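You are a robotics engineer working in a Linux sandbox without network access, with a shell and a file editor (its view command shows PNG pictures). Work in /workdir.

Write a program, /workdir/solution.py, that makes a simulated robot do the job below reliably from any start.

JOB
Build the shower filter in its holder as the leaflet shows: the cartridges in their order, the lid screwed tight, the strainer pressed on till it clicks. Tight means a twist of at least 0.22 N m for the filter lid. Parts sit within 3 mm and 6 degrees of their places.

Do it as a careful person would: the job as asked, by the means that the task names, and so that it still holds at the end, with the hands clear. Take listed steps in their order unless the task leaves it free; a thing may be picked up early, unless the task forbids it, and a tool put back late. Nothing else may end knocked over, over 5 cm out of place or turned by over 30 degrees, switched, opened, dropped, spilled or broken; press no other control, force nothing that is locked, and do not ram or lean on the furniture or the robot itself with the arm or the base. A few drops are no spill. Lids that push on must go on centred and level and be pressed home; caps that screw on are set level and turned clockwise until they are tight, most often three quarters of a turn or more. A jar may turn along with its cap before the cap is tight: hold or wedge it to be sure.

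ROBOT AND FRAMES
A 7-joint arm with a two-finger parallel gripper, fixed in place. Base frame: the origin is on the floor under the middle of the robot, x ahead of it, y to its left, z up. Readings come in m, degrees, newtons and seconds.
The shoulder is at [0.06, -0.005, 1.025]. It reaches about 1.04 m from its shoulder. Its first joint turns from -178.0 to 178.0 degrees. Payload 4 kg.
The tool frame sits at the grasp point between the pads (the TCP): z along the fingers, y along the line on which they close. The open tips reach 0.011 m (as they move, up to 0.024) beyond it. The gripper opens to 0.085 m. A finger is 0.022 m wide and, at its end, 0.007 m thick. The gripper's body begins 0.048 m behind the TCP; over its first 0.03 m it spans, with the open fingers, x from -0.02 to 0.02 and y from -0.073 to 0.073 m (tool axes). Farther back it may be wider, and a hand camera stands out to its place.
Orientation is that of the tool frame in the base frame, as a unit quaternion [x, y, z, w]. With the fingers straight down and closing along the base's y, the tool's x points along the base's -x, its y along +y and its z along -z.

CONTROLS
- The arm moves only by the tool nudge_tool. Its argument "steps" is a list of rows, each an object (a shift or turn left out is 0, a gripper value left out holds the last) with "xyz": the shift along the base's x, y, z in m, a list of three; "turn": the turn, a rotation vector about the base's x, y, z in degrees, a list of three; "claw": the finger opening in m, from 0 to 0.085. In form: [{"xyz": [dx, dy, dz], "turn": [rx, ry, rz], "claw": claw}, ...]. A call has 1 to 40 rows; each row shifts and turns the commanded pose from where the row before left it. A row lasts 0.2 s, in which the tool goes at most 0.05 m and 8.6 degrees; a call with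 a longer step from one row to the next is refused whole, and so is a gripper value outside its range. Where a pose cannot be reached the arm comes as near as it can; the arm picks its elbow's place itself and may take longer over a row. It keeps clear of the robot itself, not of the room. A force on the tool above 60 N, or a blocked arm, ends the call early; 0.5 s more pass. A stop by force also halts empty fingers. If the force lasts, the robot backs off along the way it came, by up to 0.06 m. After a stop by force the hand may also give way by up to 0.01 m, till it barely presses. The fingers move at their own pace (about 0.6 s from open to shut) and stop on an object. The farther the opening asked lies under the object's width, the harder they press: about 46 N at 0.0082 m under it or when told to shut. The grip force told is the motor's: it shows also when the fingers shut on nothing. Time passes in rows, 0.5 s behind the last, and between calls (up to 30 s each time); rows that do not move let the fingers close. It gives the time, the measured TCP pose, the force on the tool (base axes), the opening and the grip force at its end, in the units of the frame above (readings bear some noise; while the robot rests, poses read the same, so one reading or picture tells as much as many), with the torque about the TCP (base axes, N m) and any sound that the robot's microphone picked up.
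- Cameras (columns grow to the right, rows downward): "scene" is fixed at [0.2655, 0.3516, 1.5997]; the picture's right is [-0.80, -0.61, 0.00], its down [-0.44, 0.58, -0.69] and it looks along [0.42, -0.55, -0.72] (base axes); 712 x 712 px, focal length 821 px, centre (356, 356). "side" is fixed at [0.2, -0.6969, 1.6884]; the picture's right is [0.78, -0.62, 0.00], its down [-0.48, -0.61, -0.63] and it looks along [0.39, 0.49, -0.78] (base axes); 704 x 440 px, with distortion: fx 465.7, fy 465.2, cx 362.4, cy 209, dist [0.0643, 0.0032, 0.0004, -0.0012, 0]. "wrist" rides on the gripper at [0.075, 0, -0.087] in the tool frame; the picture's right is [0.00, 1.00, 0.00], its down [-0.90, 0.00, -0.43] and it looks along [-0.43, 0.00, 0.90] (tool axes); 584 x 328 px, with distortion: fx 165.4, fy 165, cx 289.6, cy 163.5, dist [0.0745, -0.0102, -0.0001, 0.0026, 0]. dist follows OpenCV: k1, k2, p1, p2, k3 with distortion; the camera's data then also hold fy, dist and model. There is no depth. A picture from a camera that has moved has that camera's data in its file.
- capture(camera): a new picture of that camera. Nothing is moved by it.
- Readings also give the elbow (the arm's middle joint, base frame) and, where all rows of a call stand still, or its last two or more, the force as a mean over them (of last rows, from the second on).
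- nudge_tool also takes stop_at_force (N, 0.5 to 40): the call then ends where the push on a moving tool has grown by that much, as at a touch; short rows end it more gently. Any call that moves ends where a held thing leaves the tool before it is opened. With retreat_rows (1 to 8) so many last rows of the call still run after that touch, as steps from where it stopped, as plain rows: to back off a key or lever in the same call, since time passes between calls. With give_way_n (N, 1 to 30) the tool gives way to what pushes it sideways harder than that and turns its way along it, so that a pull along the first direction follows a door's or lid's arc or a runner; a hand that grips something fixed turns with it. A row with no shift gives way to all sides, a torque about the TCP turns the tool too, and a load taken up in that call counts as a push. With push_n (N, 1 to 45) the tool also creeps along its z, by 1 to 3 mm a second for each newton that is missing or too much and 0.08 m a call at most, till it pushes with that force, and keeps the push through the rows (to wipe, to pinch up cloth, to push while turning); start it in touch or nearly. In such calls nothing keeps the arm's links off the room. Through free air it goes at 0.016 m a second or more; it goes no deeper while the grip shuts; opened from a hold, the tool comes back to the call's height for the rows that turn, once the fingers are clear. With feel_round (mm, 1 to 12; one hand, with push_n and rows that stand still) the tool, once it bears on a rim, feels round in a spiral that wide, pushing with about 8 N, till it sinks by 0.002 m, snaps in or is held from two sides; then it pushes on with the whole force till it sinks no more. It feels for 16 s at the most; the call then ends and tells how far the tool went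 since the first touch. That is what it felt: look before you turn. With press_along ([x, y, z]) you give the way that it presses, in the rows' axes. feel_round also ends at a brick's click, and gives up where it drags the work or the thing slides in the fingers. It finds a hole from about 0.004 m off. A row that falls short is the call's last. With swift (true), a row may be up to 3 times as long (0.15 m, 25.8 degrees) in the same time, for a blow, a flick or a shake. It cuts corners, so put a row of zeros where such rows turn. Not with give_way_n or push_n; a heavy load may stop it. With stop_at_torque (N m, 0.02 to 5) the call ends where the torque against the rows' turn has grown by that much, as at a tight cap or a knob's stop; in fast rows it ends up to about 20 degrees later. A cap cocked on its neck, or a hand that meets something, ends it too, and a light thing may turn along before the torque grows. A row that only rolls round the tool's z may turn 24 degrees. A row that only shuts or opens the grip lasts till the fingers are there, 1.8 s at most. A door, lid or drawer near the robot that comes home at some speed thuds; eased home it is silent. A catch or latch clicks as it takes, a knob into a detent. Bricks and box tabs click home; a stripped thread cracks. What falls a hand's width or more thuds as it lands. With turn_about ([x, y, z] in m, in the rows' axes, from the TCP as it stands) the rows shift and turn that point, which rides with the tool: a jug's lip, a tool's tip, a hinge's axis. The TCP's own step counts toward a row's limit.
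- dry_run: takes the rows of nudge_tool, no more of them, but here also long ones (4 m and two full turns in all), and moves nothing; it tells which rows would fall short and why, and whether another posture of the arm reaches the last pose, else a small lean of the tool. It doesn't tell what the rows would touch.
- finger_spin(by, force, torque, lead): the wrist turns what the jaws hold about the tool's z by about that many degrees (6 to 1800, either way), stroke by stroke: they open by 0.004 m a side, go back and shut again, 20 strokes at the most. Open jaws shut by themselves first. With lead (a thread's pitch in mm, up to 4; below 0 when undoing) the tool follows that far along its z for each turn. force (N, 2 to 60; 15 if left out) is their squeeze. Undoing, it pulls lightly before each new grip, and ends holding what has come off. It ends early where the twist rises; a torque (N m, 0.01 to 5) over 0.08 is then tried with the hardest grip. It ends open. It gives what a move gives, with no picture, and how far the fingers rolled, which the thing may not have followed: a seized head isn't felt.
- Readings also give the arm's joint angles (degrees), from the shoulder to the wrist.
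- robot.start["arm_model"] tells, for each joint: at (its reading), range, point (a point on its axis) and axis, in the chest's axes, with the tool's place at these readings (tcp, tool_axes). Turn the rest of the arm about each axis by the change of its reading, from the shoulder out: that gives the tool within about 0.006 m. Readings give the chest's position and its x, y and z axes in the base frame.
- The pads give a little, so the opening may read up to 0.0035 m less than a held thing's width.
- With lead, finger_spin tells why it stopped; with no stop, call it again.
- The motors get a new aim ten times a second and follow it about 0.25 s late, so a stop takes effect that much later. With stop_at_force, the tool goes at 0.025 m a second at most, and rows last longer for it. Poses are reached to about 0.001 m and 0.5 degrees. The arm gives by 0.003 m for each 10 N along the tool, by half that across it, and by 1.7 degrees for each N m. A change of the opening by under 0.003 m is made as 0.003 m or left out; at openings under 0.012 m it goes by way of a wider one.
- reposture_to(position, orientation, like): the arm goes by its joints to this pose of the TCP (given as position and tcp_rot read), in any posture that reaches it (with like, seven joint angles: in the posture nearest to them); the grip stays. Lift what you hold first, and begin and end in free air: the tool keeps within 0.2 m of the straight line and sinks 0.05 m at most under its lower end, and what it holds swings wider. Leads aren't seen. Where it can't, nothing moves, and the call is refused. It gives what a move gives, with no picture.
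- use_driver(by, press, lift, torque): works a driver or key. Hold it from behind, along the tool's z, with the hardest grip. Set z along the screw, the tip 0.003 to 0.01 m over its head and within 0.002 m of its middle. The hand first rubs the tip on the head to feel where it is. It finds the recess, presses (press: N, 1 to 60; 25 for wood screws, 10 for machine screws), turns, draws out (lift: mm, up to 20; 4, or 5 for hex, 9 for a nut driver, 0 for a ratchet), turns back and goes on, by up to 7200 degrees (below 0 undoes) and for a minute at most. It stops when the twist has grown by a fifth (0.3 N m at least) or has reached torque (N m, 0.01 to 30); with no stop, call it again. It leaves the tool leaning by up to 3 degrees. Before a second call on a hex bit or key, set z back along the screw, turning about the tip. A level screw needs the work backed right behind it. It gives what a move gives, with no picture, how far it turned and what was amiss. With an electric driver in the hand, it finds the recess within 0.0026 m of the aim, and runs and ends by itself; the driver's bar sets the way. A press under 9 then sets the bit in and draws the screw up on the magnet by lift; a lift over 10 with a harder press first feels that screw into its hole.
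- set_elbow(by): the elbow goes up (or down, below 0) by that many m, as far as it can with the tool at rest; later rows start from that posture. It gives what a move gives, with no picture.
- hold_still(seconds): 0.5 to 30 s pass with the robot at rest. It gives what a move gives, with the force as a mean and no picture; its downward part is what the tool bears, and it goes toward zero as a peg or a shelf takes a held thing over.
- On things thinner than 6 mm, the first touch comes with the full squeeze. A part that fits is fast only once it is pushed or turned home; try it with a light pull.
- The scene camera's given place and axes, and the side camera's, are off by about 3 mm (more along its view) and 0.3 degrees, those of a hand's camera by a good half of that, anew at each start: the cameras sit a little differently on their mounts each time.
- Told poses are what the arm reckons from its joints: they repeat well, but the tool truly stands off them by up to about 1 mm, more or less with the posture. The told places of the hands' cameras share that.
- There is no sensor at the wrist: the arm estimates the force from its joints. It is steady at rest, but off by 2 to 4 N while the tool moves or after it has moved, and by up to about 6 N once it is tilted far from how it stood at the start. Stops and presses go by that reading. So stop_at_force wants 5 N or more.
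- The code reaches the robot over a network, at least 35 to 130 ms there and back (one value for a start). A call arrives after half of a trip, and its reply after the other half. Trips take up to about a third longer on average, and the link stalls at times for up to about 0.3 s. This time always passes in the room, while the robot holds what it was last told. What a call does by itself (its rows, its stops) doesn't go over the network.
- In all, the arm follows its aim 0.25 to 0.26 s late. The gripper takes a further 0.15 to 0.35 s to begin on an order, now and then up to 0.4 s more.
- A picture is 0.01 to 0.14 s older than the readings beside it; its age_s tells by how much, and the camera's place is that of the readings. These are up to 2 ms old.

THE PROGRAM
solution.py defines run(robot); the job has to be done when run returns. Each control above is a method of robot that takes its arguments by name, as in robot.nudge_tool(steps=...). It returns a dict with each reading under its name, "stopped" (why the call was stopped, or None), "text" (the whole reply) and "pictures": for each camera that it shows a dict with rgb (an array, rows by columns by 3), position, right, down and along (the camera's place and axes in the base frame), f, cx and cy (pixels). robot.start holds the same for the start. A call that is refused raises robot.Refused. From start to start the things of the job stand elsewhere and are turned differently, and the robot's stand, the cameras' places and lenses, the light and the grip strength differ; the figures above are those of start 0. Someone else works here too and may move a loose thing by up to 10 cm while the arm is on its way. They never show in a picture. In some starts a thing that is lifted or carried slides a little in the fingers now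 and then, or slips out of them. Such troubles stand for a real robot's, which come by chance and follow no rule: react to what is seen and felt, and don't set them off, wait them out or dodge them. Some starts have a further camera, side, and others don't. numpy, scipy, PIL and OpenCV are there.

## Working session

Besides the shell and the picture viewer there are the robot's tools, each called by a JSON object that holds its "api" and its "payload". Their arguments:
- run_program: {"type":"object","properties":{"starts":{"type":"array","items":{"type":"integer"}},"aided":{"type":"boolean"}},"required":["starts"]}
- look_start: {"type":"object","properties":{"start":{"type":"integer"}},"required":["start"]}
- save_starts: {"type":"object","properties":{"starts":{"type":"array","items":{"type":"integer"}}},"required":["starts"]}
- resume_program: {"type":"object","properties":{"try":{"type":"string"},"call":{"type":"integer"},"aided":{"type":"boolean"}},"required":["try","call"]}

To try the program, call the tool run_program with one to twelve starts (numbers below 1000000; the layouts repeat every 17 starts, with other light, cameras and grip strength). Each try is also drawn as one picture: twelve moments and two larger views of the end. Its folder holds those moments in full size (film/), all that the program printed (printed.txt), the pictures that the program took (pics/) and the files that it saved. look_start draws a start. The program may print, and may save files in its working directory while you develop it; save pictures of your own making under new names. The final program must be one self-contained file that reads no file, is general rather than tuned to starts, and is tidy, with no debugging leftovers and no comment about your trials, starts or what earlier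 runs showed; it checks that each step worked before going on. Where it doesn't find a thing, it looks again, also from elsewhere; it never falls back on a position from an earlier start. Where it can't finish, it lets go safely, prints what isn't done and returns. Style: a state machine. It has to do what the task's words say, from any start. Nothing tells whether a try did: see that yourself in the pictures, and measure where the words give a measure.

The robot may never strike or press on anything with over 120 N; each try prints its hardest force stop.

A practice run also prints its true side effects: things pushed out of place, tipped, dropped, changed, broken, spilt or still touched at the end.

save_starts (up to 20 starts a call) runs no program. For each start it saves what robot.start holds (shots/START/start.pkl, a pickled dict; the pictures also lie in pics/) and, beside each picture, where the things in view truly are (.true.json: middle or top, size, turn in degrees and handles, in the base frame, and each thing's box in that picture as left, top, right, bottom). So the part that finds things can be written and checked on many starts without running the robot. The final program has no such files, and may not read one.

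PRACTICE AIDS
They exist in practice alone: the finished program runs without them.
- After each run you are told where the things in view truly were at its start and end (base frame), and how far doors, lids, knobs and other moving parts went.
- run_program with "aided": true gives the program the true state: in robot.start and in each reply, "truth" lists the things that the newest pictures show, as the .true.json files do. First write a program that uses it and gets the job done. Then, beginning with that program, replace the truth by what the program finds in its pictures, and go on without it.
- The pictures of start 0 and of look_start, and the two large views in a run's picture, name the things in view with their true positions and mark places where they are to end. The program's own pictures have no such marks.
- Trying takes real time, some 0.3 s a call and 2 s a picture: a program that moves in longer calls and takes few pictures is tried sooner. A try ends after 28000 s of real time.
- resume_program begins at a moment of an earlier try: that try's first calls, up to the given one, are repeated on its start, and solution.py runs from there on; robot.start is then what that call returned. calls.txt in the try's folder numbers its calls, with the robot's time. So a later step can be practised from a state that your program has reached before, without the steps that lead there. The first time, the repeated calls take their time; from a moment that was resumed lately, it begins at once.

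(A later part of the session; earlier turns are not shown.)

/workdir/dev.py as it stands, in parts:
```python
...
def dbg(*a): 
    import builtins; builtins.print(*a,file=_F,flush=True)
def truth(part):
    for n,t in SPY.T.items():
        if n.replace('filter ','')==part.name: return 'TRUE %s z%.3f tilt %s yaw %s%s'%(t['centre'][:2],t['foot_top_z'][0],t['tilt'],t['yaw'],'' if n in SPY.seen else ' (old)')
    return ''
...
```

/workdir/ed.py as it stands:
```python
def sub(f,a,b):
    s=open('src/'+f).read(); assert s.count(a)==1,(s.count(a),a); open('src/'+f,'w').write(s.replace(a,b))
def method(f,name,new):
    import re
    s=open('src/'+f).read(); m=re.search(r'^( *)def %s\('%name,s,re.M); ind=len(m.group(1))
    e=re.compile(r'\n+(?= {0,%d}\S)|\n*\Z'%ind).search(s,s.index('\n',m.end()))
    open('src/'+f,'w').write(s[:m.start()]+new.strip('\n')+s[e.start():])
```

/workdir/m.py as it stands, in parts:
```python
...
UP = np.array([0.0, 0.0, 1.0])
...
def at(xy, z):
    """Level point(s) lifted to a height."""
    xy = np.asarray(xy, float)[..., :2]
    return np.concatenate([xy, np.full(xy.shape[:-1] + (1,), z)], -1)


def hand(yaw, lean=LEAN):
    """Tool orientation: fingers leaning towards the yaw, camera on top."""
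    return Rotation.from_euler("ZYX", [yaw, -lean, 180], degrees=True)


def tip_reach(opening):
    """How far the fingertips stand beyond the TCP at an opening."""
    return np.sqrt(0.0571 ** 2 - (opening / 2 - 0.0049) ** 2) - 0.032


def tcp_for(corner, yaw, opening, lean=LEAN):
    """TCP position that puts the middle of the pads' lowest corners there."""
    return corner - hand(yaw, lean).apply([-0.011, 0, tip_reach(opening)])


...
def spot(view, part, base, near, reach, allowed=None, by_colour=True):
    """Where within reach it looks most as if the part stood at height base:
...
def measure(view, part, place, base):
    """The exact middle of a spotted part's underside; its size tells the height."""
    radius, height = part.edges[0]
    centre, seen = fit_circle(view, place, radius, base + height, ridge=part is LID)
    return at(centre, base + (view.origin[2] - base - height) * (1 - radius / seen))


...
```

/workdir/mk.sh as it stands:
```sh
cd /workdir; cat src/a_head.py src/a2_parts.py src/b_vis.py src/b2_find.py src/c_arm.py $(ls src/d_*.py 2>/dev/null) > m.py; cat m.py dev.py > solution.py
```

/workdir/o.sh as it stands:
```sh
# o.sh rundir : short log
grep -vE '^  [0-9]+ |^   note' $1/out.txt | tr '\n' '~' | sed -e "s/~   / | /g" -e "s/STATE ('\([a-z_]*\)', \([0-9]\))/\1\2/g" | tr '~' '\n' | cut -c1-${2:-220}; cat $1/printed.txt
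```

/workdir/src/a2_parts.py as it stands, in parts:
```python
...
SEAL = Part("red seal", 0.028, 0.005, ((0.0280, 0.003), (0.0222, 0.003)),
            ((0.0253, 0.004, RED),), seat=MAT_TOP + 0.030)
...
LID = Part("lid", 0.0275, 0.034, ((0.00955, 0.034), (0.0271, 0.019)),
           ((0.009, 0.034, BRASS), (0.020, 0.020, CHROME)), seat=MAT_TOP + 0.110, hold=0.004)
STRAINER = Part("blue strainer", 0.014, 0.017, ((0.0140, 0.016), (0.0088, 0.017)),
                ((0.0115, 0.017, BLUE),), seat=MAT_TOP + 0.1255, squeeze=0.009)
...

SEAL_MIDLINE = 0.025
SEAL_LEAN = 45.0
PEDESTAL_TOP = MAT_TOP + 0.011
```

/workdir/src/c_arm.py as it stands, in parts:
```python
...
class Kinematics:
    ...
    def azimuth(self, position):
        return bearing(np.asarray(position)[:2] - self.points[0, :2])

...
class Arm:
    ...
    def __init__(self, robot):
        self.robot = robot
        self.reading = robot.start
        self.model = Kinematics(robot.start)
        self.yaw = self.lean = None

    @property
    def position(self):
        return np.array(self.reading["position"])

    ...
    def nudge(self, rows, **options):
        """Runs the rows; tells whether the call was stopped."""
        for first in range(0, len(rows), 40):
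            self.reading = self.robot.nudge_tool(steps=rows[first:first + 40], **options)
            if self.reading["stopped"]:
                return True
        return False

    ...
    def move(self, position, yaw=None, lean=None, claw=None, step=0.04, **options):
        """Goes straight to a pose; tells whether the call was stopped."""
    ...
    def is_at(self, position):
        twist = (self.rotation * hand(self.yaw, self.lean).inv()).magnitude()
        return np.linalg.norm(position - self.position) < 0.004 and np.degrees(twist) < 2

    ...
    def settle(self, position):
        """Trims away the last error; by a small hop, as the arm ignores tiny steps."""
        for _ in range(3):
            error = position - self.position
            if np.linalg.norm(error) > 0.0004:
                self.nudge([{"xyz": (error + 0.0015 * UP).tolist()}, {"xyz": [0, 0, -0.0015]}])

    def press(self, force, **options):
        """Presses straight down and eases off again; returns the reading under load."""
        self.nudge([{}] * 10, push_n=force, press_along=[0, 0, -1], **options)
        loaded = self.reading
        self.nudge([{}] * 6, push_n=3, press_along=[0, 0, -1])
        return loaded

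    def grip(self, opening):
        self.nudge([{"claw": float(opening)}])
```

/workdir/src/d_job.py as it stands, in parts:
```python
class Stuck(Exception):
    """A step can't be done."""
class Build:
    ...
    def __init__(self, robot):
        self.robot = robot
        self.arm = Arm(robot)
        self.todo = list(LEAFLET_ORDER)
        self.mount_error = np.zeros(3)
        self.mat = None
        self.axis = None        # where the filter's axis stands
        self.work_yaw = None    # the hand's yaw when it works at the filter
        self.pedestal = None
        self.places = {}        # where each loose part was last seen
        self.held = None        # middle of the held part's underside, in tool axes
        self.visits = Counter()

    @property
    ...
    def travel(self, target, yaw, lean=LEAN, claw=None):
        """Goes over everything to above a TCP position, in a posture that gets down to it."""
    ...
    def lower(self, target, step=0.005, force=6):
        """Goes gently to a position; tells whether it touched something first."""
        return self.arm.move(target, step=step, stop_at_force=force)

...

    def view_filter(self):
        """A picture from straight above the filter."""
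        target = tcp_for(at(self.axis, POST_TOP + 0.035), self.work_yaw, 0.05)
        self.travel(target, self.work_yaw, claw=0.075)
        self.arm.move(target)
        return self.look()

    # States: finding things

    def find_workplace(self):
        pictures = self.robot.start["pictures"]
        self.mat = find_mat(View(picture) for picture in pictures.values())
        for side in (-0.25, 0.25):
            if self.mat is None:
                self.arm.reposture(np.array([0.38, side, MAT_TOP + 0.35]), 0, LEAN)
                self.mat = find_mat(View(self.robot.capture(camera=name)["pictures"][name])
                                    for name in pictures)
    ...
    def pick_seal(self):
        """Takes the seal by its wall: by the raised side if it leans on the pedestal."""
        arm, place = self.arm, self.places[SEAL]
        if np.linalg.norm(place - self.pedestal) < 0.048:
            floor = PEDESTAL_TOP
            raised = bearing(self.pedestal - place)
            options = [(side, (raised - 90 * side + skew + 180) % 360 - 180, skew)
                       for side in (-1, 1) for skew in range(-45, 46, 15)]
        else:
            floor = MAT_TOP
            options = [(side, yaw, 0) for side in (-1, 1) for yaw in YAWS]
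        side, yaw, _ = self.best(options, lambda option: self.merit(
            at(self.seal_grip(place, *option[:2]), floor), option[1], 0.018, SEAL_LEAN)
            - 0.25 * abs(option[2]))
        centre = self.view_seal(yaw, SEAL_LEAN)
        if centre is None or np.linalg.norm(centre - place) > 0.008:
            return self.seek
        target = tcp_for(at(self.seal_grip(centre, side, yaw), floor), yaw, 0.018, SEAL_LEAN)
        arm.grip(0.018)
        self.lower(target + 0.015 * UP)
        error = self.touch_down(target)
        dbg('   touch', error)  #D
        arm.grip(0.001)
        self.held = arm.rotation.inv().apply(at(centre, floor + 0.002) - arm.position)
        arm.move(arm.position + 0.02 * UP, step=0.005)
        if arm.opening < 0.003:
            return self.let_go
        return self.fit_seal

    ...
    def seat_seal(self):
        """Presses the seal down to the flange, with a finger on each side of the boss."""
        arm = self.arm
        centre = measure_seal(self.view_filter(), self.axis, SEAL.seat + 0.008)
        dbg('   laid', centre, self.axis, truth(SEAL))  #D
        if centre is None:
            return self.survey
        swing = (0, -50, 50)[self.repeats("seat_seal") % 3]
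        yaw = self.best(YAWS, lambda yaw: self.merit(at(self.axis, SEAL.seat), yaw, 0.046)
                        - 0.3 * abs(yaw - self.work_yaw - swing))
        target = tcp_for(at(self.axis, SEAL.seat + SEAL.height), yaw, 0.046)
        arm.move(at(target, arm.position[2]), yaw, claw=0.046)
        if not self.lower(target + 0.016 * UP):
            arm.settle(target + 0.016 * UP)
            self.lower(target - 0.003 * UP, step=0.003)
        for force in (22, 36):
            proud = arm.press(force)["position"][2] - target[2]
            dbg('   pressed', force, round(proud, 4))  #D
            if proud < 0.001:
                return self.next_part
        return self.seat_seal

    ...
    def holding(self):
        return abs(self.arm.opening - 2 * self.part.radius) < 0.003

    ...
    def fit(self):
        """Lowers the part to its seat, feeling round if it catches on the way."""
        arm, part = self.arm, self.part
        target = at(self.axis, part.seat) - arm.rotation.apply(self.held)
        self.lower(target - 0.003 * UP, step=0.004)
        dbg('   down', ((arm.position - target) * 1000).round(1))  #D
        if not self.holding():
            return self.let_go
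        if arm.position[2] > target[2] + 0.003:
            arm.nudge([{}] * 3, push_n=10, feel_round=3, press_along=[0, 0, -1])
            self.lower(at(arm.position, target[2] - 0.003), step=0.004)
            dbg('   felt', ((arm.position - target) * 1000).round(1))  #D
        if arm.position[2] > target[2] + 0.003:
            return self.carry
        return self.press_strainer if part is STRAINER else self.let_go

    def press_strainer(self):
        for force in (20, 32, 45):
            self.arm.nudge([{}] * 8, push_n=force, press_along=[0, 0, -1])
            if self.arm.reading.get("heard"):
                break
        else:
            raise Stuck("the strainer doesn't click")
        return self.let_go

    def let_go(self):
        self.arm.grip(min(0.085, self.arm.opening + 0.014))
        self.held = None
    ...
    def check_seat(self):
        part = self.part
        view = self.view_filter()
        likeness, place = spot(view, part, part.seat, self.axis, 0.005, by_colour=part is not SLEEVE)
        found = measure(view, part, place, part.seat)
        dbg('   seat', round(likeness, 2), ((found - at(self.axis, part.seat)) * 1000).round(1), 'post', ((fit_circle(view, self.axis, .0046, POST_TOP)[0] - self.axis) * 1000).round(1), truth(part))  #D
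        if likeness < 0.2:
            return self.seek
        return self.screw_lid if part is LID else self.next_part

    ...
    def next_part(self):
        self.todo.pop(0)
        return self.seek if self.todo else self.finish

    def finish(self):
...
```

```bash
cd /workdir && ls runs | tail -8; cat x.py; sh o.sh runs/021_start18 260
```

```text
017_start23
017_start27
017_start31
018_start18
019_start18
020_start18
021_start18
022_start18
def run(robot):
    B=Build(robot); arm=B.arm; tot=0
    arm.nudge([{'turn':[0,0,20]}]*8)
    for s in range(6):
        arm.grip(.046); arm.nudge([{}]*2); row=[arm.reading['ft_torque'][2]]; f=[arm.reading['force'][2]]
        for i in range(14):
            arm.nudge([{'turn':[0,0,-10],'xyz':[0,0,-.0015/36]}]*2); tot+=20; row.append(arm.reading['ft_torque'][2]); f.append(arm.reading['force'][2])
            if row[-1]-row[0]>.55 or arm.reading.get('heard'): break
        B.look(); dbg('X',tot,row,'Fz',f[::4],arm.position[2],arm.reading['joint angles'][2::4],arm.reading.get('heard'),truth(LID),SPY.T['filter foot']['yaw'])
        arm.grip(.066); dbg('X open',arm.reading['ft_torque'][2])
        if len(row)<15: break
        arm.nudge([{'turn':[0,0,20]}]*14)
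find_workplace7
calibrate7 | mount [[-0.2, -0.6, 0.3], [0.1, -0.8, 0.4], [0.0, -0.9, 0.9]] Mat(centre=array([ 0.6182, -0.1201]), yaw=-5.66168212890625) 0.43516293 [ 0.6317 -0.1243]
survey7
sight_foot7 | plan 30 16.6 | foot 0.68358016 [ 0.6312 -0.1244  0.8085]
seek7
loosen_seal7 | plan -60 14.5 | seal [0.686  0.0196] None TRUE [0.686, 0.02] z0.817 tilt 0 yaw -96.0 | touch [-0.     -0.     -0.0003] | seal [0.683  0.0275] [0.686  0.0196] TRUE [0.682, 0.028] z0.805 tilt 17 yaw -97.0
pick_seal7 | plan (-1, 35.842922994755554, 15) 11.2 | seal [0.6822 0.0288] [0.686  0.0196] TRUE [0.682, 0.028] z0.805 tilt 17 yaw -97.0 | touch 7.766433799782924e-05
fit_seal7 | plan 30 16.6 | held [ 0.6295 -0.1244] [ 0.6307 -0.1253  0.9427] TRUE [0.629, -0.127] z0.943 tilt 3 yaw -98.0 | touch -0.00027444790239450345
seat_seal7 | laid [ 0.6308 -0.1243] [ 0.6312 -0.1244] TRUE [0.631, -0.126] z0.840 tilt 5 yaw -99.0 | plan 30 16.6 | pressed 22 -0.0009
next_part7
seek6
pick6 | plan 40 16.5 | close 0.72 [ 0.57   -0.1911  0.8076] TRUE [0.569, -0.192] z0.808 tilt 0 yaw -14.0
carry6 | held 0.43 [ 0.631  -0.1243  0.9392] [-0.1 -0.3 -0.8] TRUE [0.631, -0.125] z0.940 tilt 0 yaw -24.0
fit6 | down [-0.4  0.4  0.3]
let_go6
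check_seat6 | seat 0.47 [-0.6  0.7  2. ] post [-0.3 -0.2] TRUE [0.63, -0.125] z0.849 tilt 0 yaw -24.0
next_part6
seek5
pick5 | plan -40 16.7 | close 0.66 [0.5791 0.0639 0.8084] TRUE [0.579, 0.064] z0.808 tilt 0 yaw -27.0
carry5 | held 0.5 [ 0.6308 -0.1251  0.9408] [-0.1 -0.2  0.1] TRUE [0.63, -0.126] z0.940 tilt 0 yaw 43.0
fit5 | down [0.2 0.1 0.8]
let_go5
check_seat5 | seat 0.67 [-0.6  0.8  0.4] post [0.8 0.5] TRUE [0.631, -0.125] z0.869 tilt 0 yaw 43.0
next_part5
seek4
pick4 | plan 40 16.5 | close 0.76 [ 0.5173 -0.1005  0.8082] TRUE [0.517, -0.102] z0.808 tilt 0 yaw 168.0
carry4 | held 0.7 [ 0.6314 -0.1251  0.9405] [-0.  -0.2  0.5] TRUE [0.631, -0.126] z0.940 tilt 0 yaw 158.0
fit4 | down [-0.2  0.2  0.4]
let_go4
check_seat4 | seat 0.45 [-0.4  0.6  2.1] post [0.2 0.5] TRUE [0.631, -0.125] z0.889 tilt 0 yaw 158.0
next_part4
seek3
pick3 | plan -20 16.9 | close 0.7 [0.6996 0.1623 0.8079] TRUE [0.699, 0.162] z0.808 tilt 0 yaw 22.0
carry3 | held 0.51 [ 0.6314 -0.1239  0.9403] [-0.2 -0.2  0.1] TRUE [0.631, -0.125] z0.940 tilt 1 yaw 72.0
fit3 | down [-0.8 -0.2  0.6]
let_go3
check_seat3 | seat 0.37 [-0.9  0.2  0.9] post [0.4 0.5] TRUE [0.63, -0.125] z0.843 tilt 0 yaw 72.0
next_part3
seek2
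pick2 | plan 0 16.9 | close 0.55 [ 0.6136 -0.4157  0.8079] TRUE [0.613, -0.416] z0.808 tilt 0 yaw 163.0
carry2 | held 0.52 [ 0.631  -0.1263  0.9394] [ 0.3 -1.   0.3] TRUE [0.631, -0.127] z0.939 tilt 0 yaw -168.0
fit2 | down [ 0.4 -0.8 -0.3]
let_go2
check_seat2 | seat 0.54 [-0.1 -0.4 -0.1] post [1.4 2. ] TRUE [0.631, -0.126] z0.918 tilt 0 yaw -168.0
screw_lid2 | lid 0.5623755 [ 0.1 -0.5  6. ] |  TEXT t: 382.9 | position: [0.6309, -0.1252, 0.9415] | tcp_rot: [0.024, 1.0, -0.001, 0.003] | force: [2.8, 1.6, -1.8] | mean force: [2.87, 1.85, -1.75] | ft_torque: [-0.22, 0.46, -0.09] | gripper_width: 0.0679 | gr
next_part2
seek1
pick1 | plan 10 16.8 | close 0.74 [ 0.5474 -0.2711  0.8095] TRUE [0.546, -0.272] z0.808 tilt 0 yaw 94.0
carry1 | held 0.68 [ 0.6318 -0.1244  0.9639] [-0.2  0.6  0.2] TRUE [0.632, -0.126] z0.964 tilt 1 yaw 113.0
fit1 | down [ 0.2 -0.1  2.1]
press_strainer1
let_go1
check_seat1 | seat 0.8 [0.1 0.1 2.3] post [-1.2 -0.8] TRUE [0.631, -0.126] z0.934 tilt 0 yaw 108.0
next_part1
finish0
The shower filter is built.
```

View /workdir/start0/pics/000_scene.png

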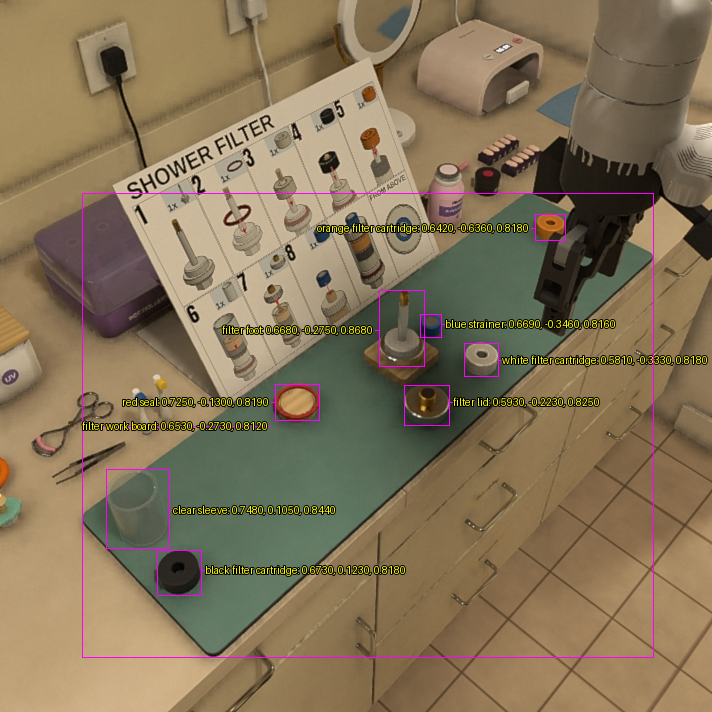

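```bash
cd /workdir && grep '^X' runs/022_start18/out.txt | cut -c1-330; grep -n -A14 "STATE ('screw_lid'" runs/021_start18/out.txt | cut -c1-220; grep -n -A12 "STATE ('press_str" runs/021_start18/out.txt | cut -c1-220
```

```text
X 280 [-0.05, -0.15, -0.13, -0.04, 0.04, 0.01, 0.17, 0.07, 0.07, 0.04, 0.09, 0.11, 0.04, 0.04, 0.06] Fz [-0.5, -0.6, -1.6, -1.5] 0.9438 [-47.4, -140.6] None TRUE [0.631, -0.125] z0.917 tilt 0 yaw -88.0 -99.0
X open 0.02
X 560 [0.01, -0.01, 0.06, 0.06, -0.06, -0.05, 0.01, -0.14, -0.05, 0.04, -0.04, -0.11, -0.06, 0.0, 0.01] Fz [1.7, -0.6, -0.4, -2.5] 0.9443 [-49.8, -141.5] None TRUE [0.632, -0.125] z0.916 tilt 1 yaw -10.0 -98.0
X open -0.01
X 840 [-0.14, -0.01, 0.0, 0.0, 0.01, -0.07, 0.07, 0.01, -0.07, -0.02, -0.11, -0.02, -0.05, 0.03, -0.04] Fz [0.3, 1.5, -2.0, 0.7] 0.9438 [-53.4, -143.0] None TRUE [0.631, -0.126] z0.915 tilt 0 yaw 69.0 -99.0
X open -0.13
X 1120 [0.03, 0.03, 0.06, -0.03, -0.06, -0.08, -0.05, 0.0, 0.07, -0.03, -0.01, 0.02, 0.05, 0.08, 0.0] Fz [-0.6, -0.5, -0.9, -2.2] 0.9439 [-47.2, -140.8] None TRUE [0.632, -0.125] z0.914 tilt 1 yaw 149.0 -98.0
X open -0.02
X 1400 [-0.09, -0.1, -0.16, 0.04, 0.03, -0.02, -0.07, -0.07, 0.05, 0.05, -0.01, 0.01, 0.01, 0.01, -0.06] Fz [-0.9, -1.2, -2.9, -1.9] 0.9441 [-49.4, -141.6] None TRUE [0.632, -0.125] z0.913 tilt 1 yaw -131.0 -98.0
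X open 0.03
X 1500 [0.01, 0.05, 0.12, 0.22, 0.44, 0.69] Fz [0.4, 1.4] 0.9451 [-81.5, 26.8] None TRUE [0.632, -0.125] z0.912 tilt 1 yaw 139.0 -99.0
X open 0.06
356:STATE ('screw_lid', 2)
357-  237 screw_lid/travel/rise/move t 311.1 [0.6288, -0.126, 1.013] F [1.8, 2.3, 1.5] M [-0.38, 0.33, -0.07] w 0.0752 0.0 J [-67, 61, -94, 88, 57, 60, 7] 
358-  238 screw_lid/travel/can_follow dry_run {'stopped': None, 'text': 'every row is in reach', 'every row is in reach': ''}
359-  239 screw_lid/travel/move t 313.3 [0.6314, -0.1243, 1.0128] F [1.7, 2.0, -0.9] M [-0.24, 0.24, -0.01] w 0.07 0.0 J [-35, 53, -68, 52, 48, 96, -25] 
360-  240 screw_lid/lower/move t 315.4 [0.6309, -0.1249, 0.9746] F [2.0, 1.0, 0.3] M [-0.12, 0.33, 0.04] w 0.07 0.1 J [-36, 55, -68, 58, 50, 92, -28] 
361-  241 screw_lid/look PIC 34 wrist
362-   lid 0.5623755 [ 0.1 -0.5  6. ]
363-  242 screw_lid/lower/move t 317.2 [0.6315, -0.1239, 0.9453] F [1.8, 0.2, -0.4] M [-0.01, 0.28, 0.09] w 0.07 0.0 J [-37, 57, -67, 62, 50, 88, -29] 
364-  243 screw_lid/settle t 318.2 [0.6317, -0.1246, 0.9457] F [2.0, 0.3, -0.4] M [-0.04, 0.31, 0.05] w 0.07 0.0 J [-37, 57, -67, 61, 50, 88, -29] 
365-  244 screw_lid/settle t 319.1 [0.6303, -0.1237, 0.9446] F [1.4, 0.3, -0.9] M [-0.01, 0.21, 0.08] w 0.07 0.1 J [-37, 57, -67, 62, 50, 88, -29] 
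366-  245 screw_lid/settle t 320.0 [0.6317, -0.1246, 0.9444] F [1.8, 1.0, -1.2] M [-0.16, 0.23, 0.06] w 0.07 0.0 J [-37, 57, -68, 62, 51, 88, -29] 
367-  246 screw_lid t 382.9 [0.6309, -0.1252, 0.9415] F [2.8, 1.6, -1.8] M [-0.22, 0.46, -0.09] w 0.0679 0.0 J [3, 44, 32, 65, -22, 76, -155]  fingers rolled=890.0 strokes=6
368-    TEXT t: 382.9 | position: [0.6309, -0.1252, 0.9415] | tcp_rot: [0.024, 1.0, -0.001, 0.003] | force: [2.8, 1.6, -1.8] | mean force: [2.87, 1.85, -1.75] | ft_torque: [-0.22, 0.46, -0.09] | gripper_width: 0.0679 | g
369-  247 screw_lid/grip t 384.1 [0.6309, -0.1251, 0.9416] F [2.5, 2.2, -1.8] M [-0.28, 0.43, -0.11] w 0.0539 41.4 J [3, 44, 32, 65, -22, 76, -155] 
370-  248 screw_lid t 385.2 [0.6309, -0.1251, 0.9416] F [2.5, 2.1, -1.6] M [-0.24, 0.41, -0.11] w 0.0539 40.9 J [3, 44, 32, 65, -22, 76, -155] 
423:STATE ('press_strainer', 1)
424-  290 press_strainer t 522.2 [0.6263, -0.1284, 0.9647] F [-3.0, 3.3, 19.5] M [-0.21, 0.11, 0.03] w 0.0276 50.3 J [-32, 29, -6, 94, -40, 42, 84] 
425-  291 press_strainer t 524.3 [0.6269, -0.1281, 0.9605] F [-4.2, 4.2, 31.2] M [-0.03, 0.16, 0.17] w 0.0273 47.4 J [-33, 29, -7, 95, -41, 41, 86]  heard=snap
426-STATE ('let_go', 1)
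427-  292 let_go/grip t 526.5 [0.6268, -0.1279, 0.9605] F [1.5, 2.7, 0.0] M [-0.35, 0.18, 0.02] w 0.0413 0.0 J [-33, 29, -7, 95, -41, 41, 86] 
428-STATE ('check_seat', 1)
429-  293 check_seat/view_filter/travel/rise/move t 527.7 [0.6251, -0.1287, 0.9914] F [2.0, 3.1, 0.0] M [-0.5, 0.19, -0.13] w 0.0413 0.0 J [-30, 27, -4, 91, -36, 47, 77] 
430-  294 check_seat/view_filter/travel/rise/move t 528.6 [0.6256, -0.1279, 1.013] F [2.5, 3.0, 0.5] M [-0.49, 0.28, -0.14] w 0.0413 0.0 J [-31, 26, -4, 90, -36, 49, 77] 
431-  295 check_seat/view_filter/travel/can_follow dry_run {'stopped': None, 'text': 'every row is in reach', 'every row is in reach': ''}
432-  296 check_seat/view_filter/travel/move t 529.9 [0.6286, -0.1269, 1.0129] F [1.8, 1.9, 0.7] M [-0.38, 0.22, -0.01] w 0.0752 0.1 J [-30, 26, -4, 89, -36, 49, 77] 
433-  297 check_seat/view_filter/move t 530.6 [0.6289, -0.1262, 0.9868] F [3.3, 2.1, -0.4] M [-0.28, 0.3, 0.14] w 0.0752 0.0 J [-31, 27, -5, 92, -37, 46, 80] 
434-  298 check_seat/view_filter/look PIC 39 wrist
435-   seat 0.8 [0.1 0.1 2.3] post [-1.2 -0.8] TRUE [0.631, -0.126] z0.934 tilt 0 yaw 108.0
```

```bash
cd /workdir && cat > e1.py <<'EOF'
from ed import *
sub('c_arm.py','''        self.yaw = self.lean = None

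''','''        self.yaw = self.lean = None
        self.sounds = ""

''')
sub('c_arm.py','''            if self.reading["stopped"]:
                return True
''','''            self.sounds += f" {self.reading.get('heard') or ''}".rstrip()
            if self.reading["stopped"]:
                return True
''')
sub('c_arm.py','''    def grip(self, opening):''','''    def roll(self, angle, step, **options):
        """Turns the upright hand about the vertical; returns how far it turned."""
        count = int(np.ceil(max(abs(angle) / step, 1)))
        self.nudge([{"turn": [0, 0, float(angle / count)]}] * count, **options)
        halfway = hand(self.yaw + angle / 2, 0)
        turned = angle / 2 + (self.rotation * halfway.inv()).as_rotvec(degrees=True)[2]
        self.yaw += turned
        return turned

    def twist(self):
        """Torque about the vertical on the resting hand, as a mean of some readings."""
        readings = []
        for _ in range(4):
            self.nudge([{}])
            readings.append(self.reading["ft_torque"][2])
        return np.mean(readings)

    def grip(self, opening):''')
method('d_job.py','screw_lid','''
    def lid_grip(self):
        """TCP position of the upright hand that turns the lid."""
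        sunk = min(self.lid_turn / 360 * LID_PITCH, LID_TRAVEL)
        return at(self.axis, LID.seat - sunk + 0.006 + tip_reach(2 * LID.radius))

    def reach_lid(self):
        arm = self.arm
        self.travel(self.lid_grip(), arm.model.azimuth(self.axis), 0, claw=0.07)
        if self.lower(self.lid_grip()) and not arm.is_at(self.lid_grip()):
            return self.check_seat
        return self.screw_lid

    def screw_lid(self):
        """Turns the lid clockwise, stroke by stroke, till it has twice borne the twist."""
        arm = self.arm
        wound_back = arm.yaw - arm.reading["joint angles"][6] + 120
        borne = 0
        for _ in range(16):
            if arm.yaw < wound_back - 200 or not borne:
                arm.roll(wound_back - arm.yaw, 20)
                arm.move(self.lid_grip())
            arm.settle(self.lid_grip())
            arm.grip(2 * LID.radius - 0.009)
            if not self.holding():
                return self.let_go
            stroke = 40 if borne else 240
            turned = -arm.roll(-stroke, stroke / 40, stop_at_torque=LID_TWIST)
            self.lid_turn += turned
            stopped = arm.reading["stopped"]
            twist = arm.twist() if stopped else 0
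            arm.grip(0.068)
            t0 = twist  #D
            twist -= arm.twist() if stopped else 0
            dbg('   stroke', round(turned), round(self.lid_turn), round(t0, 2), round(twist, 2), arm.sounds)  #D
            borne = borne + 1 if twist > LID_TWIST - 0.05 else 0
            if borne == 2:
                return self.check_lid
        raise Stuck("the lid doesn't get tight")

    def check_lid(self):
        """A tight lid has come down on the sleeve; one that stands high is cocked."""
        view = self.view_filter()
        home = LID.seat - LID_TRAVEL
        likeness, place = spot(view, LID, home, self.axis, 0.005)
        found = measure(view, LID, place, home)
        dbg('   screwed', round(likeness, 2), ((found - at(self.axis, home)) * 1000).round(1), truth(LID))  #D
        if found[2] > home + 0.004:
            raise Stuck("the lid binds before it is home")
        self.axis = found[:2]
        return self.next_part
''')
sub('d_job.py','return self.screw_lid if part is LID else self.next_part','''return {LID: self.reach_lid, STRAINER: self.press_strainer}.get(part, self.next_part)''')
sub('d_job.py','return self.press_strainer if part is STRAINER else self.let_go','return self.let_go')
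sub('d_job.py','''        self.visits = Counter()
''','''        self.lid_turn = 0.0
        self.visits = Counter()
''')
sub('a2_parts.py','SEAL_MIDLINE = 0.025\n','''LID_PITCH = 0.0015
LID_TRAVEL = 0.006
LID_TWIST = 0.35        # N m; leaves a margin over the 0.22 asked for the estimate's error
SEAL_MIDLINE = 0.025
''')
method('d_job.py','press_strainer','''
    def press_strainer(self):
        """Presses on the strainer's rim, harder each time, till it clicks."""
        self.touch_filter(STRAINER.seat + STRAINER.height, 0.014, self.work_yaw)
        for force in (20, 32, 45):
            loaded = self.arm.press(force)
            dbg('   pressed', force, loaded["position"], loaded["force"], self.arm.sounds)  #D
            if "snap" in self.arm.sounds or "click" in self.arm.sounds:
                return self.next_part
        return self.check_seat
''')
sub('d_job.py','''        target = tcp_for(at(self.axis, SEAL.seat + SEAL.height), yaw, 0.046)
        arm.move(at(target, arm.position[2]), yaw, claw=0.046)
        if not self.lower(target + 0.016 * UP):
            arm.settle(target + 0.016 * UP)
            self.lower(target - 0.003 * UP, step=0.003)
''','''        target = self.touch_filter(SEAL.seat + SEAL.height, 0.046, yaw)
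''')
sub('d_job.py','''    # States: finding things
''','''    def touch_filter(self, height, opening, yaw):
        """Sets the fingertips down on both sides of the filter's axis; returns the
        TCP position that they have at this height."""
        arm = self.arm
        target = tcp_for(at(self.axis, height), yaw, opening)
        arm.move(at(target, max(arm.position[2], target[2] + 0.03)), yaw)
        arm.grip(opening)
        if not self.lower(target + 0.016 * UP):
            arm.settle(target + 0.016 * UP)
            self.lower(target - 0.003 * UP, step=0.003)
        return target

    # States: finding things
''')
sub('d_job.py','''        self.todo.pop(0)
''','''        self.todo.pop(0)
        self.arm.sounds = ""
''')
EOF
python3 e1.py && sh mk.sh && python3 -c "import m"
cat > o.sh <<'EOF'
# o.sh rundir : short log
grep -vE '^  [0-9]+ |^   note' $1/out.txt | tr '\n' '~' | sed -e "s/~   / | /g" -e "s/STATE ('\([a-z_]*\)', \([0-9]\))/\1\2/g" | tr '~' '\n' | cut -c1-${2:-220}; cat $1/printed.txt
EOF
ls runs/021_start18
```

```text
calls.txt
film
film.png
log.pkl
out.txt
pics
printed.txt
solution.py
```

{"api": "run_program", "payload": {"starts": [0,1,2,3], "aided": true}}

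```text
start 0: the program ran to its end; ended at 640 s after 466 calls; force stops 0; side effects: none; picture: runs/023_start0/film.png
truly, at the start (base frame, m): red seal middle [0.725, -0.13, 0.819], turned -97.0 degrees; white filter cartridge middle [0.581, -0.333, 0.818], turned 26.0 degrees; black filter cartridge middle [0.673, 0.123, 0.818], turned -164.0 degrees; orange filter cartridge middle [0.642, -0.636, 0.818], turned 112.0 degrees; clear sleeve middle [0.748, 0.105, 0.844], turned -113.0 degrees; filter lid middle [0.593, -0.223, 0.825], turned 74.0 degrees; blue strainer middle [0.669, -0.346, 0.816], turned 79.0 degrees; filter foot middle [0.668, -0.275, 0.868], turned -96.0 degrees; filter work board middle [0.653, -0.273, 0.812], turned -96.0 degrees
truly, at the end (base frame, m): red seal middle [0.669, -0.275, 0.841], turned -173.0 degrees; white filter cartridge middle [0.668, -0.274, 0.859], turned -42.0 degrees; black filter cartridge middle [0.669, -0.275, 0.879], turned 167.0 degrees; orange filter cartridge middle [0.668, -0.275, 0.899], turned 105.0 degrees; clear sleeve middle [0.747, 0.106, 0.844], turned -125.0 degrees; filter lid middle [0.668, -0.275, 0.926], turned 84.0 degrees; blue strainer middle [0.669, -0.346, 0.816], turned 79.0 degrees; filter foot middle [0.668, -0.275, 0.868], turned -94.0 degrees; filter work board middle [0.653, -0.273, 0.812], turned -96.0 degrees; filter leaflet middle [0.87, -0.298, 0.933], turned -96.0 degrees; nail care drawer middle [0.749, -0.384, 0.659], slid to 0.0 (shut 0.0, open 0.425); spare toothbrush head middle [0.848, -0.023, 0.838], turned -96.0 degrees; dabber dish middle [0.796, -0.576, 0.89], slid to -0.0 (shut 0.0, open 0.004); polish remover dabber middle [0.796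, -0.576, 0.841], turned -96.0 degrees; spare toothbrush head middle [0.852, 0.006, 0.838], turned -96.0 degrees; roller set lid middle [1.066, -0.184, 0.89], turned to -0.0 degrees (shut 0.0, open 92.0)
truly, parts that move: dabber dish slides from 0 (shut) to 4 (open) mm: -0 at the start, -0 to -0 on the way, -0 at the end; nail care drawer slides from 0 (shut) to 425 (open) mm: 0 at the start, 0 to 0 on the way, 0 at the end; roller set lid turns from 0 (shut) to 92 (open) degrees: -0 at the start, -0 to -0 on the way, -0 at the end; sanitizer start button slides from 0 (shut) to 2 (open) mm: -0 at the start, -0 to -0 on the way, -0 at the end; makeup drawer slides from 0 (shut) to 425 (open) mm: 0 at the start, 0 to 0 on the way, 0 at the end; wax warmer lid turns from 0 (shut) to 100 (open) degrees: -0 at the start, -0 to -0 on the way, -0 at the end
Stopped: the lid doesn't get tight. Not done: lid, blue strainer

start 1: the program ran to its end; ended at 227 s after 189 calls; force stops 0; side effects: none; picture: runs/023_start1/film.png
truly, at the start (base frame, m): red seal middle [0.686, 0.02, 0.819], turned -96.0 degrees; white filter cartridge middle [0.569, -0.192, 0.818], turned -14.0 degrees; black filter cartridge middle [0.579, 0.064, 0.818], turned -27.0 degrees; orange filter cartridge middle [0.517, -0.101, 0.818], turned 168.0 degrees; clear sleeve middle [0.699, 0.162, 0.844], turned 22.0 degrees; filter lid middle [0.613, -0.416, 0.825], turned 163.0 degrees; blue strainer middle [0.547, -0.272, 0.816], turned 94.0 degrees; filter foot middle [0.631, -0.126, 0.868], turned -96.0 degrees; filter work board middle [0.616, -0.124, 0.812], turned -96.0 degrees; dabber dish middle [0.764, -0.425, 0.89], slid to -0.0 (shut 0.0, open 0.004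); polish remover dabber middle [0.764, -0.425, 0.841], turned -96.0 degrees
truly, at the end (base frame, m): red seal middle [0.635, -0.138, 0.844], turned -105.0 degrees; white filter cartridge middle [0.569, -0.192, 0.818], turned -14.0 degrees; black filter cartridge middle [0.579, 0.064, 0.818], turned -27.0 degrees; orange filter cartridge middle [0.517, -0.101, 0.818], turned 168.0 degrees; clear sleeve middle [0.699, 0.162, 0.844], turned 22.0 degrees; filter lid middle [0.613, -0.416, 0.825], turned 163.0 degrees; blue strainer middle [0.547, -0.272, 0.816], turned 94.0 degrees; spare toothbrush head middle [0.811, 0.158, 0.838], turned -96.0 degrees; spare toothbrush head middle [0.808, 0.128, 0.838], turned -96.0 degrees; tweezers middle [0.828, 0.232, 0.803], turned -16.0 degrees; pacifier middle [0.839, 0.341, 0.823], turned -96.0 degrees; filter foot middle [0.631, -0.126, 0.868], turned -96.0 degrees; eyelash curler middle [0.891, 0.21, 0.803], turned 2.0 degrees; filter work board middle [0.616, -0.124, 0.812], turned -96.0 degrees; teething ring middle [0.908, 0.324, 0.806], turned -96.0 degrees; dental retainer middle [0.862, 0.431, 0.805], turned -76.0 degrees
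truly, parts that move: dabber dish slides from 0 (shut) to 4 (open) mm: -0 at the start, -0 to -0 on the way, -0 at the end; nail care drawer slides from 0 (shut) to 425 (open) mm: 0 at the start, 0 to 0 on the way, 0 at the end; roller set lid turns from 0 (shut) to 92 (open) degrees: -0 at the start, -0 to -0 on the way, -0 at the end; sanitizer start button slides from 0 (shut) to 2 (open) mm: -0 at the start, -0 to -0 on the way, -0 at the end; makeup drawer slides from 0 (shut) to 425 (open) mm: 0 at the start, 0 to 0 on the way, 0 at the end; wax warmer lid turns from 0 (shut) to 100 (open) degrees: -0 at the start, -0 to -0 on the way, -0 at the end
Stopped: the step 'survey' keeps failing. Not done: red seal, white cartridge, black cartridge, orange cartridge, clear sleeve, lid, blue strainer

start 2: the program ran to its end; ended at 598 s after 440 calls; force stops 0; side effects: none; picture: runs/023_start2/film.png
truly, at the start (base frame, m): red seal middle [0.628, 0.018, 0.819], turned -95.0 degrees; white filter cartridge middle [0.448, -0.251, 0.818], turned 9.0 degrees; black filter cartridge middle [0.555, -0.032, 0.818], turned 116.0 degrees; orange filter cartridge middle [0.534, -0.434, 0.818], turned 97.0 degrees; clear sleeve middle [0.672, 0.17, 0.844], turned 146.0 degrees; filter lid middle [0.547, -0.349, 0.825], turned 159.0 degrees; blue strainer middle [0.555, -0.516, 0.816], turned 53.0 degrees; filter foot middle [0.575, -0.127, 0.868], turned -95.0 degrees; filter work board middle [0.56, -0.126, 0.812], turned -95.0 degrees; spare toothbrush head middle [0.749, 0.128, 0.838], turned -95.0 degrees; spare toothbrush head middle [0.752, 0.158, 0.838], turned -95.0 degrees
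truly, at the end (base frame, m): red seal middle [0.575, -0.128, 0.841], turned -32.0 degrees; white filter cartridge middle [0.575, -0.127, 0.859], turned 106.0 degrees; black filter cartridge middle [0.575, -0.128, 0.879], turned -162.0 degrees; orange filter cartridge middle [0.575, -0.128, 0.899], turned 89.0 degrees; clear sleeve middle [0.575, -0.127, 0.88], turned -163.0 degrees; filter lid middle [0.575, -0.127, 0.929], turned 142.0 degrees; blue strainer middle [0.555, -0.516, 0.816], turned 53.0 degrees; filter foot middle [0.575, -0.127, 0.868], turned -93.0 degrees; filter work board middle [0.56, -0.126, 0.812], turned -95.0 degrees; filter leaflet middle [0.778, -0.146, 0.933], turned -95.0 degrees; nail care drawer middle [0.659, -0.235, 0.659], slid to 0.0 (shut 0.0, open 0.425); spare toothbrush head middle [0.749, 0.128, 0.838], turned -95.0 degrees; dabber dish middle [0.71, -0.426, 0.89], slid to -0.0 (shut 0.0, open 0.004); polish remover dabber middle [0.71, -0.426, 0.841], turned -95.0 degrees; wax warmer dial middle [0.857, -0.298, 0.841], turned to 0.0 degrees (shut 0.0, open 140.0); spare toothbrush head middle [0.752, 0.158, 0.838], turned -95.0 degrees
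truly, parts that move: dabber dish slides from 0 (shut) to 4 (open) mm: -0 at the start, -0 to -0 on the way, -0 at the end; nail care drawer slides from 0 (shut) to 425 (open) mm: 0 at the start, 0 to 0 on the way, 0 at the end; wax warmer dial turns from 0 (shut) to 140 (open) degrees: 0 at the start, 0 to 0 on the way, 0 at the end; roller set lid turns from 0 (shut) to 92 (open) degrees: -0 at the start, -0 to -0 on the way, -0 at the end; makeup drawer slides from 0 (shut) to 425 (open) mm: 0 at the start, 0 to 0 on the way, 0 at the end; sanitizer start button slides from 0 (shut) to 2 (open) mm: -0 at the start, -0 to -0 on the way, -0 at the end
Stopped: the lid doesn't get tight. Not done: lid, blue strainer

start 3: the program ran to its end; ended at 647 s after 473 calls; force stops 0; side effects: none; picture: runs/023_start3/film.png
truly, at the start (base frame, m): red seal middle [0.697, -0.069, 0.819], turned -94.0 degrees; white filter cartridge middle [0.587, -0.107, 0.818], turned 43.0 degrees; black filter cartridge middle [0.742, 0.192, 0.818], turned -17.0 degrees; orange filter cartridge middle [0.579, -0.404, 0.818], turned -149.0 degrees; clear sleeve middle [0.552, 0.001, 0.844], turned 56.0 degrees; filter lid middle [0.575, -0.477, 0.825], turned 5.0 degrees; blue strainer middle [0.554, -0.305, 0.816], turned -22.0 degrees
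truly, at the end (base frame, m): red seal middle [0.647, -0.216, 0.841], turned -6.0 degrees; white filter cartridge middle [0.646, -0.216, 0.859], turned 37.0 degrees; black filter cartridge middle [0.647, -0.217, 0.879], turned 22.0 degrees; orange filter cartridge middle [0.647, -0.217, 0.899], turned -43.0 degrees; clear sleeve middle [0.647, -0.216, 0.88], turned 116.0 degrees; filter lid middle [0.647, -0.216, 0.929], turned -18.0 degrees; blue strainer middle [0.554, -0.305, 0.816], turned -22.0 degrees; filter foot middle [0.647, -0.216, 0.868], turned -93.0 degrees; filter work board middle [0.632, -0.215, 0.812], turned -94.0 degrees; filter leaflet middle [0.85, -0.23, 0.933], turned -94.0 degrees; nail care drawer middle [0.732, -0.322, 0.659], slid to 0.0 (shut 0.0, open 0.425); spare toothbrush head middle [0.816, 0.043, 0.838], turned -94.0 degrees; dabber dish middle [0.787, -0.512, 0.89], slid to -0.0 (shut 0.0, open 0.004); polish remover dabber middle [0.787, -0.512, 0.841], turned -94.0 degrees; wax warmer dial middle [0.932, -0.381, 0.841], turned to 0.0 degrees (shut 0.0, open 140.0); spare toothbrush head middle [0.818, 0.073, 0.838], turned -94.0 degrees
truly, parts that move: dabber dish slides from 0 (shut) to 4 (open) mm: -0 at the start, -0 to -0 on the way, -0 at the end; nail care drawer slides from 0 (shut) to 425 (open) mm: 0 at the start, 0 to 0 on the way, 0 at the end; wax warmer dial turns from 0 (shut) to 140 (open) degrees: 0 at the start, 0 to 0 on the way, 0 at the end; roller set lid turns from 0 (shut) to 92 (open) degrees: -0 at the start, -0 to -0 on the way, -0 at the end; makeup drawer slides from 0 (shut) to 425 (open) mm: 0 at the start, 0 to 0 on the way, 0 at the end; sanitizer start button slides from 0 (shut) to 2 (open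) mm: -0 at the start, -0 to -0 on the way, -0 at the end
Stopped: the lid doesn't get tight. Not done: lid, blue strainer
```

```bash
cd /workdir && sh o.sh runs/023_start0 700 | tail -22; echo; sh o.sh runs/023_start1 300 | head -30; for s in 2 3; do sh o.sh runs/023_start$s 700 | tail -2; done
```

```text
let_go3
check_seat3 | seat 0.3 [ 4.6  2.8 -2.7] post [-1.1  0.1] TRUE [0.747, 0.106] z0.808 tilt 0 yaw -125.0
next_part3
seek2
pick2 | plan -60 15.2 | close 0.52 [ 0.5934 -0.2232  0.8046] TRUE [0.593, -0.223] z0.808 tilt 0 yaw 74.0
carry2
let_go2
check_seat2 | seat 0.06 [-0.8 -5.  15.9] post [-0.5  0.7] TRUE [0.593, -0.223] z0.808 tilt 0 yaw 65.0
seek2
pick2 | plan -60 15.3 | close 0.54 [ 0.5935 -0.2229  0.8042] TRUE [0.593, -0.223] z0.808 tilt 0 yaw 65.0
carry2
let_go2
check_seat2 | seat 0.07 [ 3.  -2.9 -8.6] post [-1.   0.6] TRUE [0.593, -0.22] z0.808 tilt 0 yaw 61.0
seek2
pick2 | plan -60 15.5 | close 0.54 [ 0.5932 -0.2201  0.8053] TRUE [0.593, -0.22] z0.808 tilt 0 yaw 61.0
carry2 | held 0.54 [ 0.667  -0.2741  0.939 ] [-0.2  0.2 -1.4] TRUE [0.667, -0.274] z0.940 tilt 0 yaw 61.0
fit2 | down [ 0.4 -0.6  0.2]
let_go2
check_seat2 | seat 0.58 [ 0.8 -0.1 -3.3] post [-0.2 -2. ] TRUE [0.668, -0.275] z0.918 tilt 0 yaw 61.0
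reach_lid2
screw_lid2 | stroke 21 21 0.07 -0.01  thud | stroke 240 261 0 0  thud | stroke 240 502 0 0  thud | stroke 240 742 0 0  thud | stroke 240 982 0 0  thud | stroke 240 1222 0 0  thud | stroke 240 1462 0 0  thud | stroke 240 1702 0 0  thud | stroke 240 1942 0 0  thud | stroke 190 2133 0.01 -0.01  thud | stroke 4 2136 -0.12 -0.04  thud | stroke 7 2143 -0.0 -0.02  thud | stroke 9 2152 -0.07 -0.01  thud | stroke 4 2156 -0.01 -0.05  thud | stroke 11 2167 -0.02 0.02  thud | stroke 3 2171 -0.02 -0.01  thud
Stopped: the lid doesn't get tight. Not done: lid, blue strainer

find_workplace7
calibrate7 | mount [[0.9, 1.5, -1.2], [1.0, 1.2, -0.5], [1.0, 1.2, -0.0]] Mat(centre=array([ 0.6166, -0.1214]), yaw=-5.8489227294921875) 0.3749277 [ 0.6298 -0.1258]
survey7
sight_foot7 | plan 30 16.6 | foot 0.69410074 [ 0.6306 -0.1252  0.8072]
seek7
loosen_seal7 | plan -60 14.5 | seal [0.6858 0.0181] None TRUE [0.686, 0.02] z0.817 tilt 0 yaw -96.0 | touch [0.     0.     0.0004] | seal [0.6831 0.026 ] [0.6858 0.0181] TRUE [0.682, 0.029] z0.805 tilt 17 yaw -102.0
pick_seal7 | plan (-1, 33.6811193703432, 15) 11.9 | seal [0.6825 0.0275] [0.6858 0.0181] TRUE [0.682, 0.029] z0.805 tilt 17 yaw -102.0 | touch -0.0014223356620022276
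fit_seal7 | plan 30 16.6 | held None [ 0.6305 -0.1248  0.9446] TRUE [0.635, -0.138] z0.822 tilt 34 yaw -105.0
let_go7
seek7
survey7
survey7
survey7
survey7
survey7
survey7
survey7
Stopped: the step 'survey' keeps failing. Not done: red seal, white cartridge, black cartridge, orange cartridge, clear sleeve, lid, blue strainer
screw_lid2 | stroke 240 240 0 0  | stroke 240 480 0 0  | stroke 240 720 0 0  | stroke 240 960 0 0  | stroke 240 1201 0 0  | stroke 240 1441 0 0  | stroke 15 1456 -0.11 -0.02  | stroke 14 1470 0.05 -0.01  | stroke 6 1476 -0.01 -0.02  | stroke 9 1485 0.12 -0.0  | stroke 15 1500 0.24 -0.01  | stroke 4 1504 0.06 0.12  | stroke 6 1510 -0.15 -0.04  | stroke 6 1516 0.06 0.02  | stroke 8 1524 -0.03 -0.02  | stroke 5 1529 0.11 -0.0 
Stopped: the lid doesn't get tight. Not done: lid, blue strainer
screw_lid2 | stroke 240 240 0 0  | stroke 240 480 0 0  | stroke 29 509 -0.34 -0.03  | stroke 240 749 0 0  | stroke 240 989 0 0  | stroke 240 1230 0 0  | stroke 225 1455 -0.12 -0.0  | stroke 21 1476 -0.26 -0.01  | stroke 10 1486 -0.28 -0.01  | stroke 12 1498 -0.17 -0.01  | stroke 1 1499 -0.2 0.01  | stroke 14 1513 -0.42 -0.03  | stroke 7 1520 -0.06 -0.02  | stroke 5 1525 -0.32 0.0  | stroke 6 1530 -0.26 -0.02  | stroke 6 1537 -0.16 -0.01 
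Stopped: the lid doesn't get tight. Not done: lid, blue strainer
```

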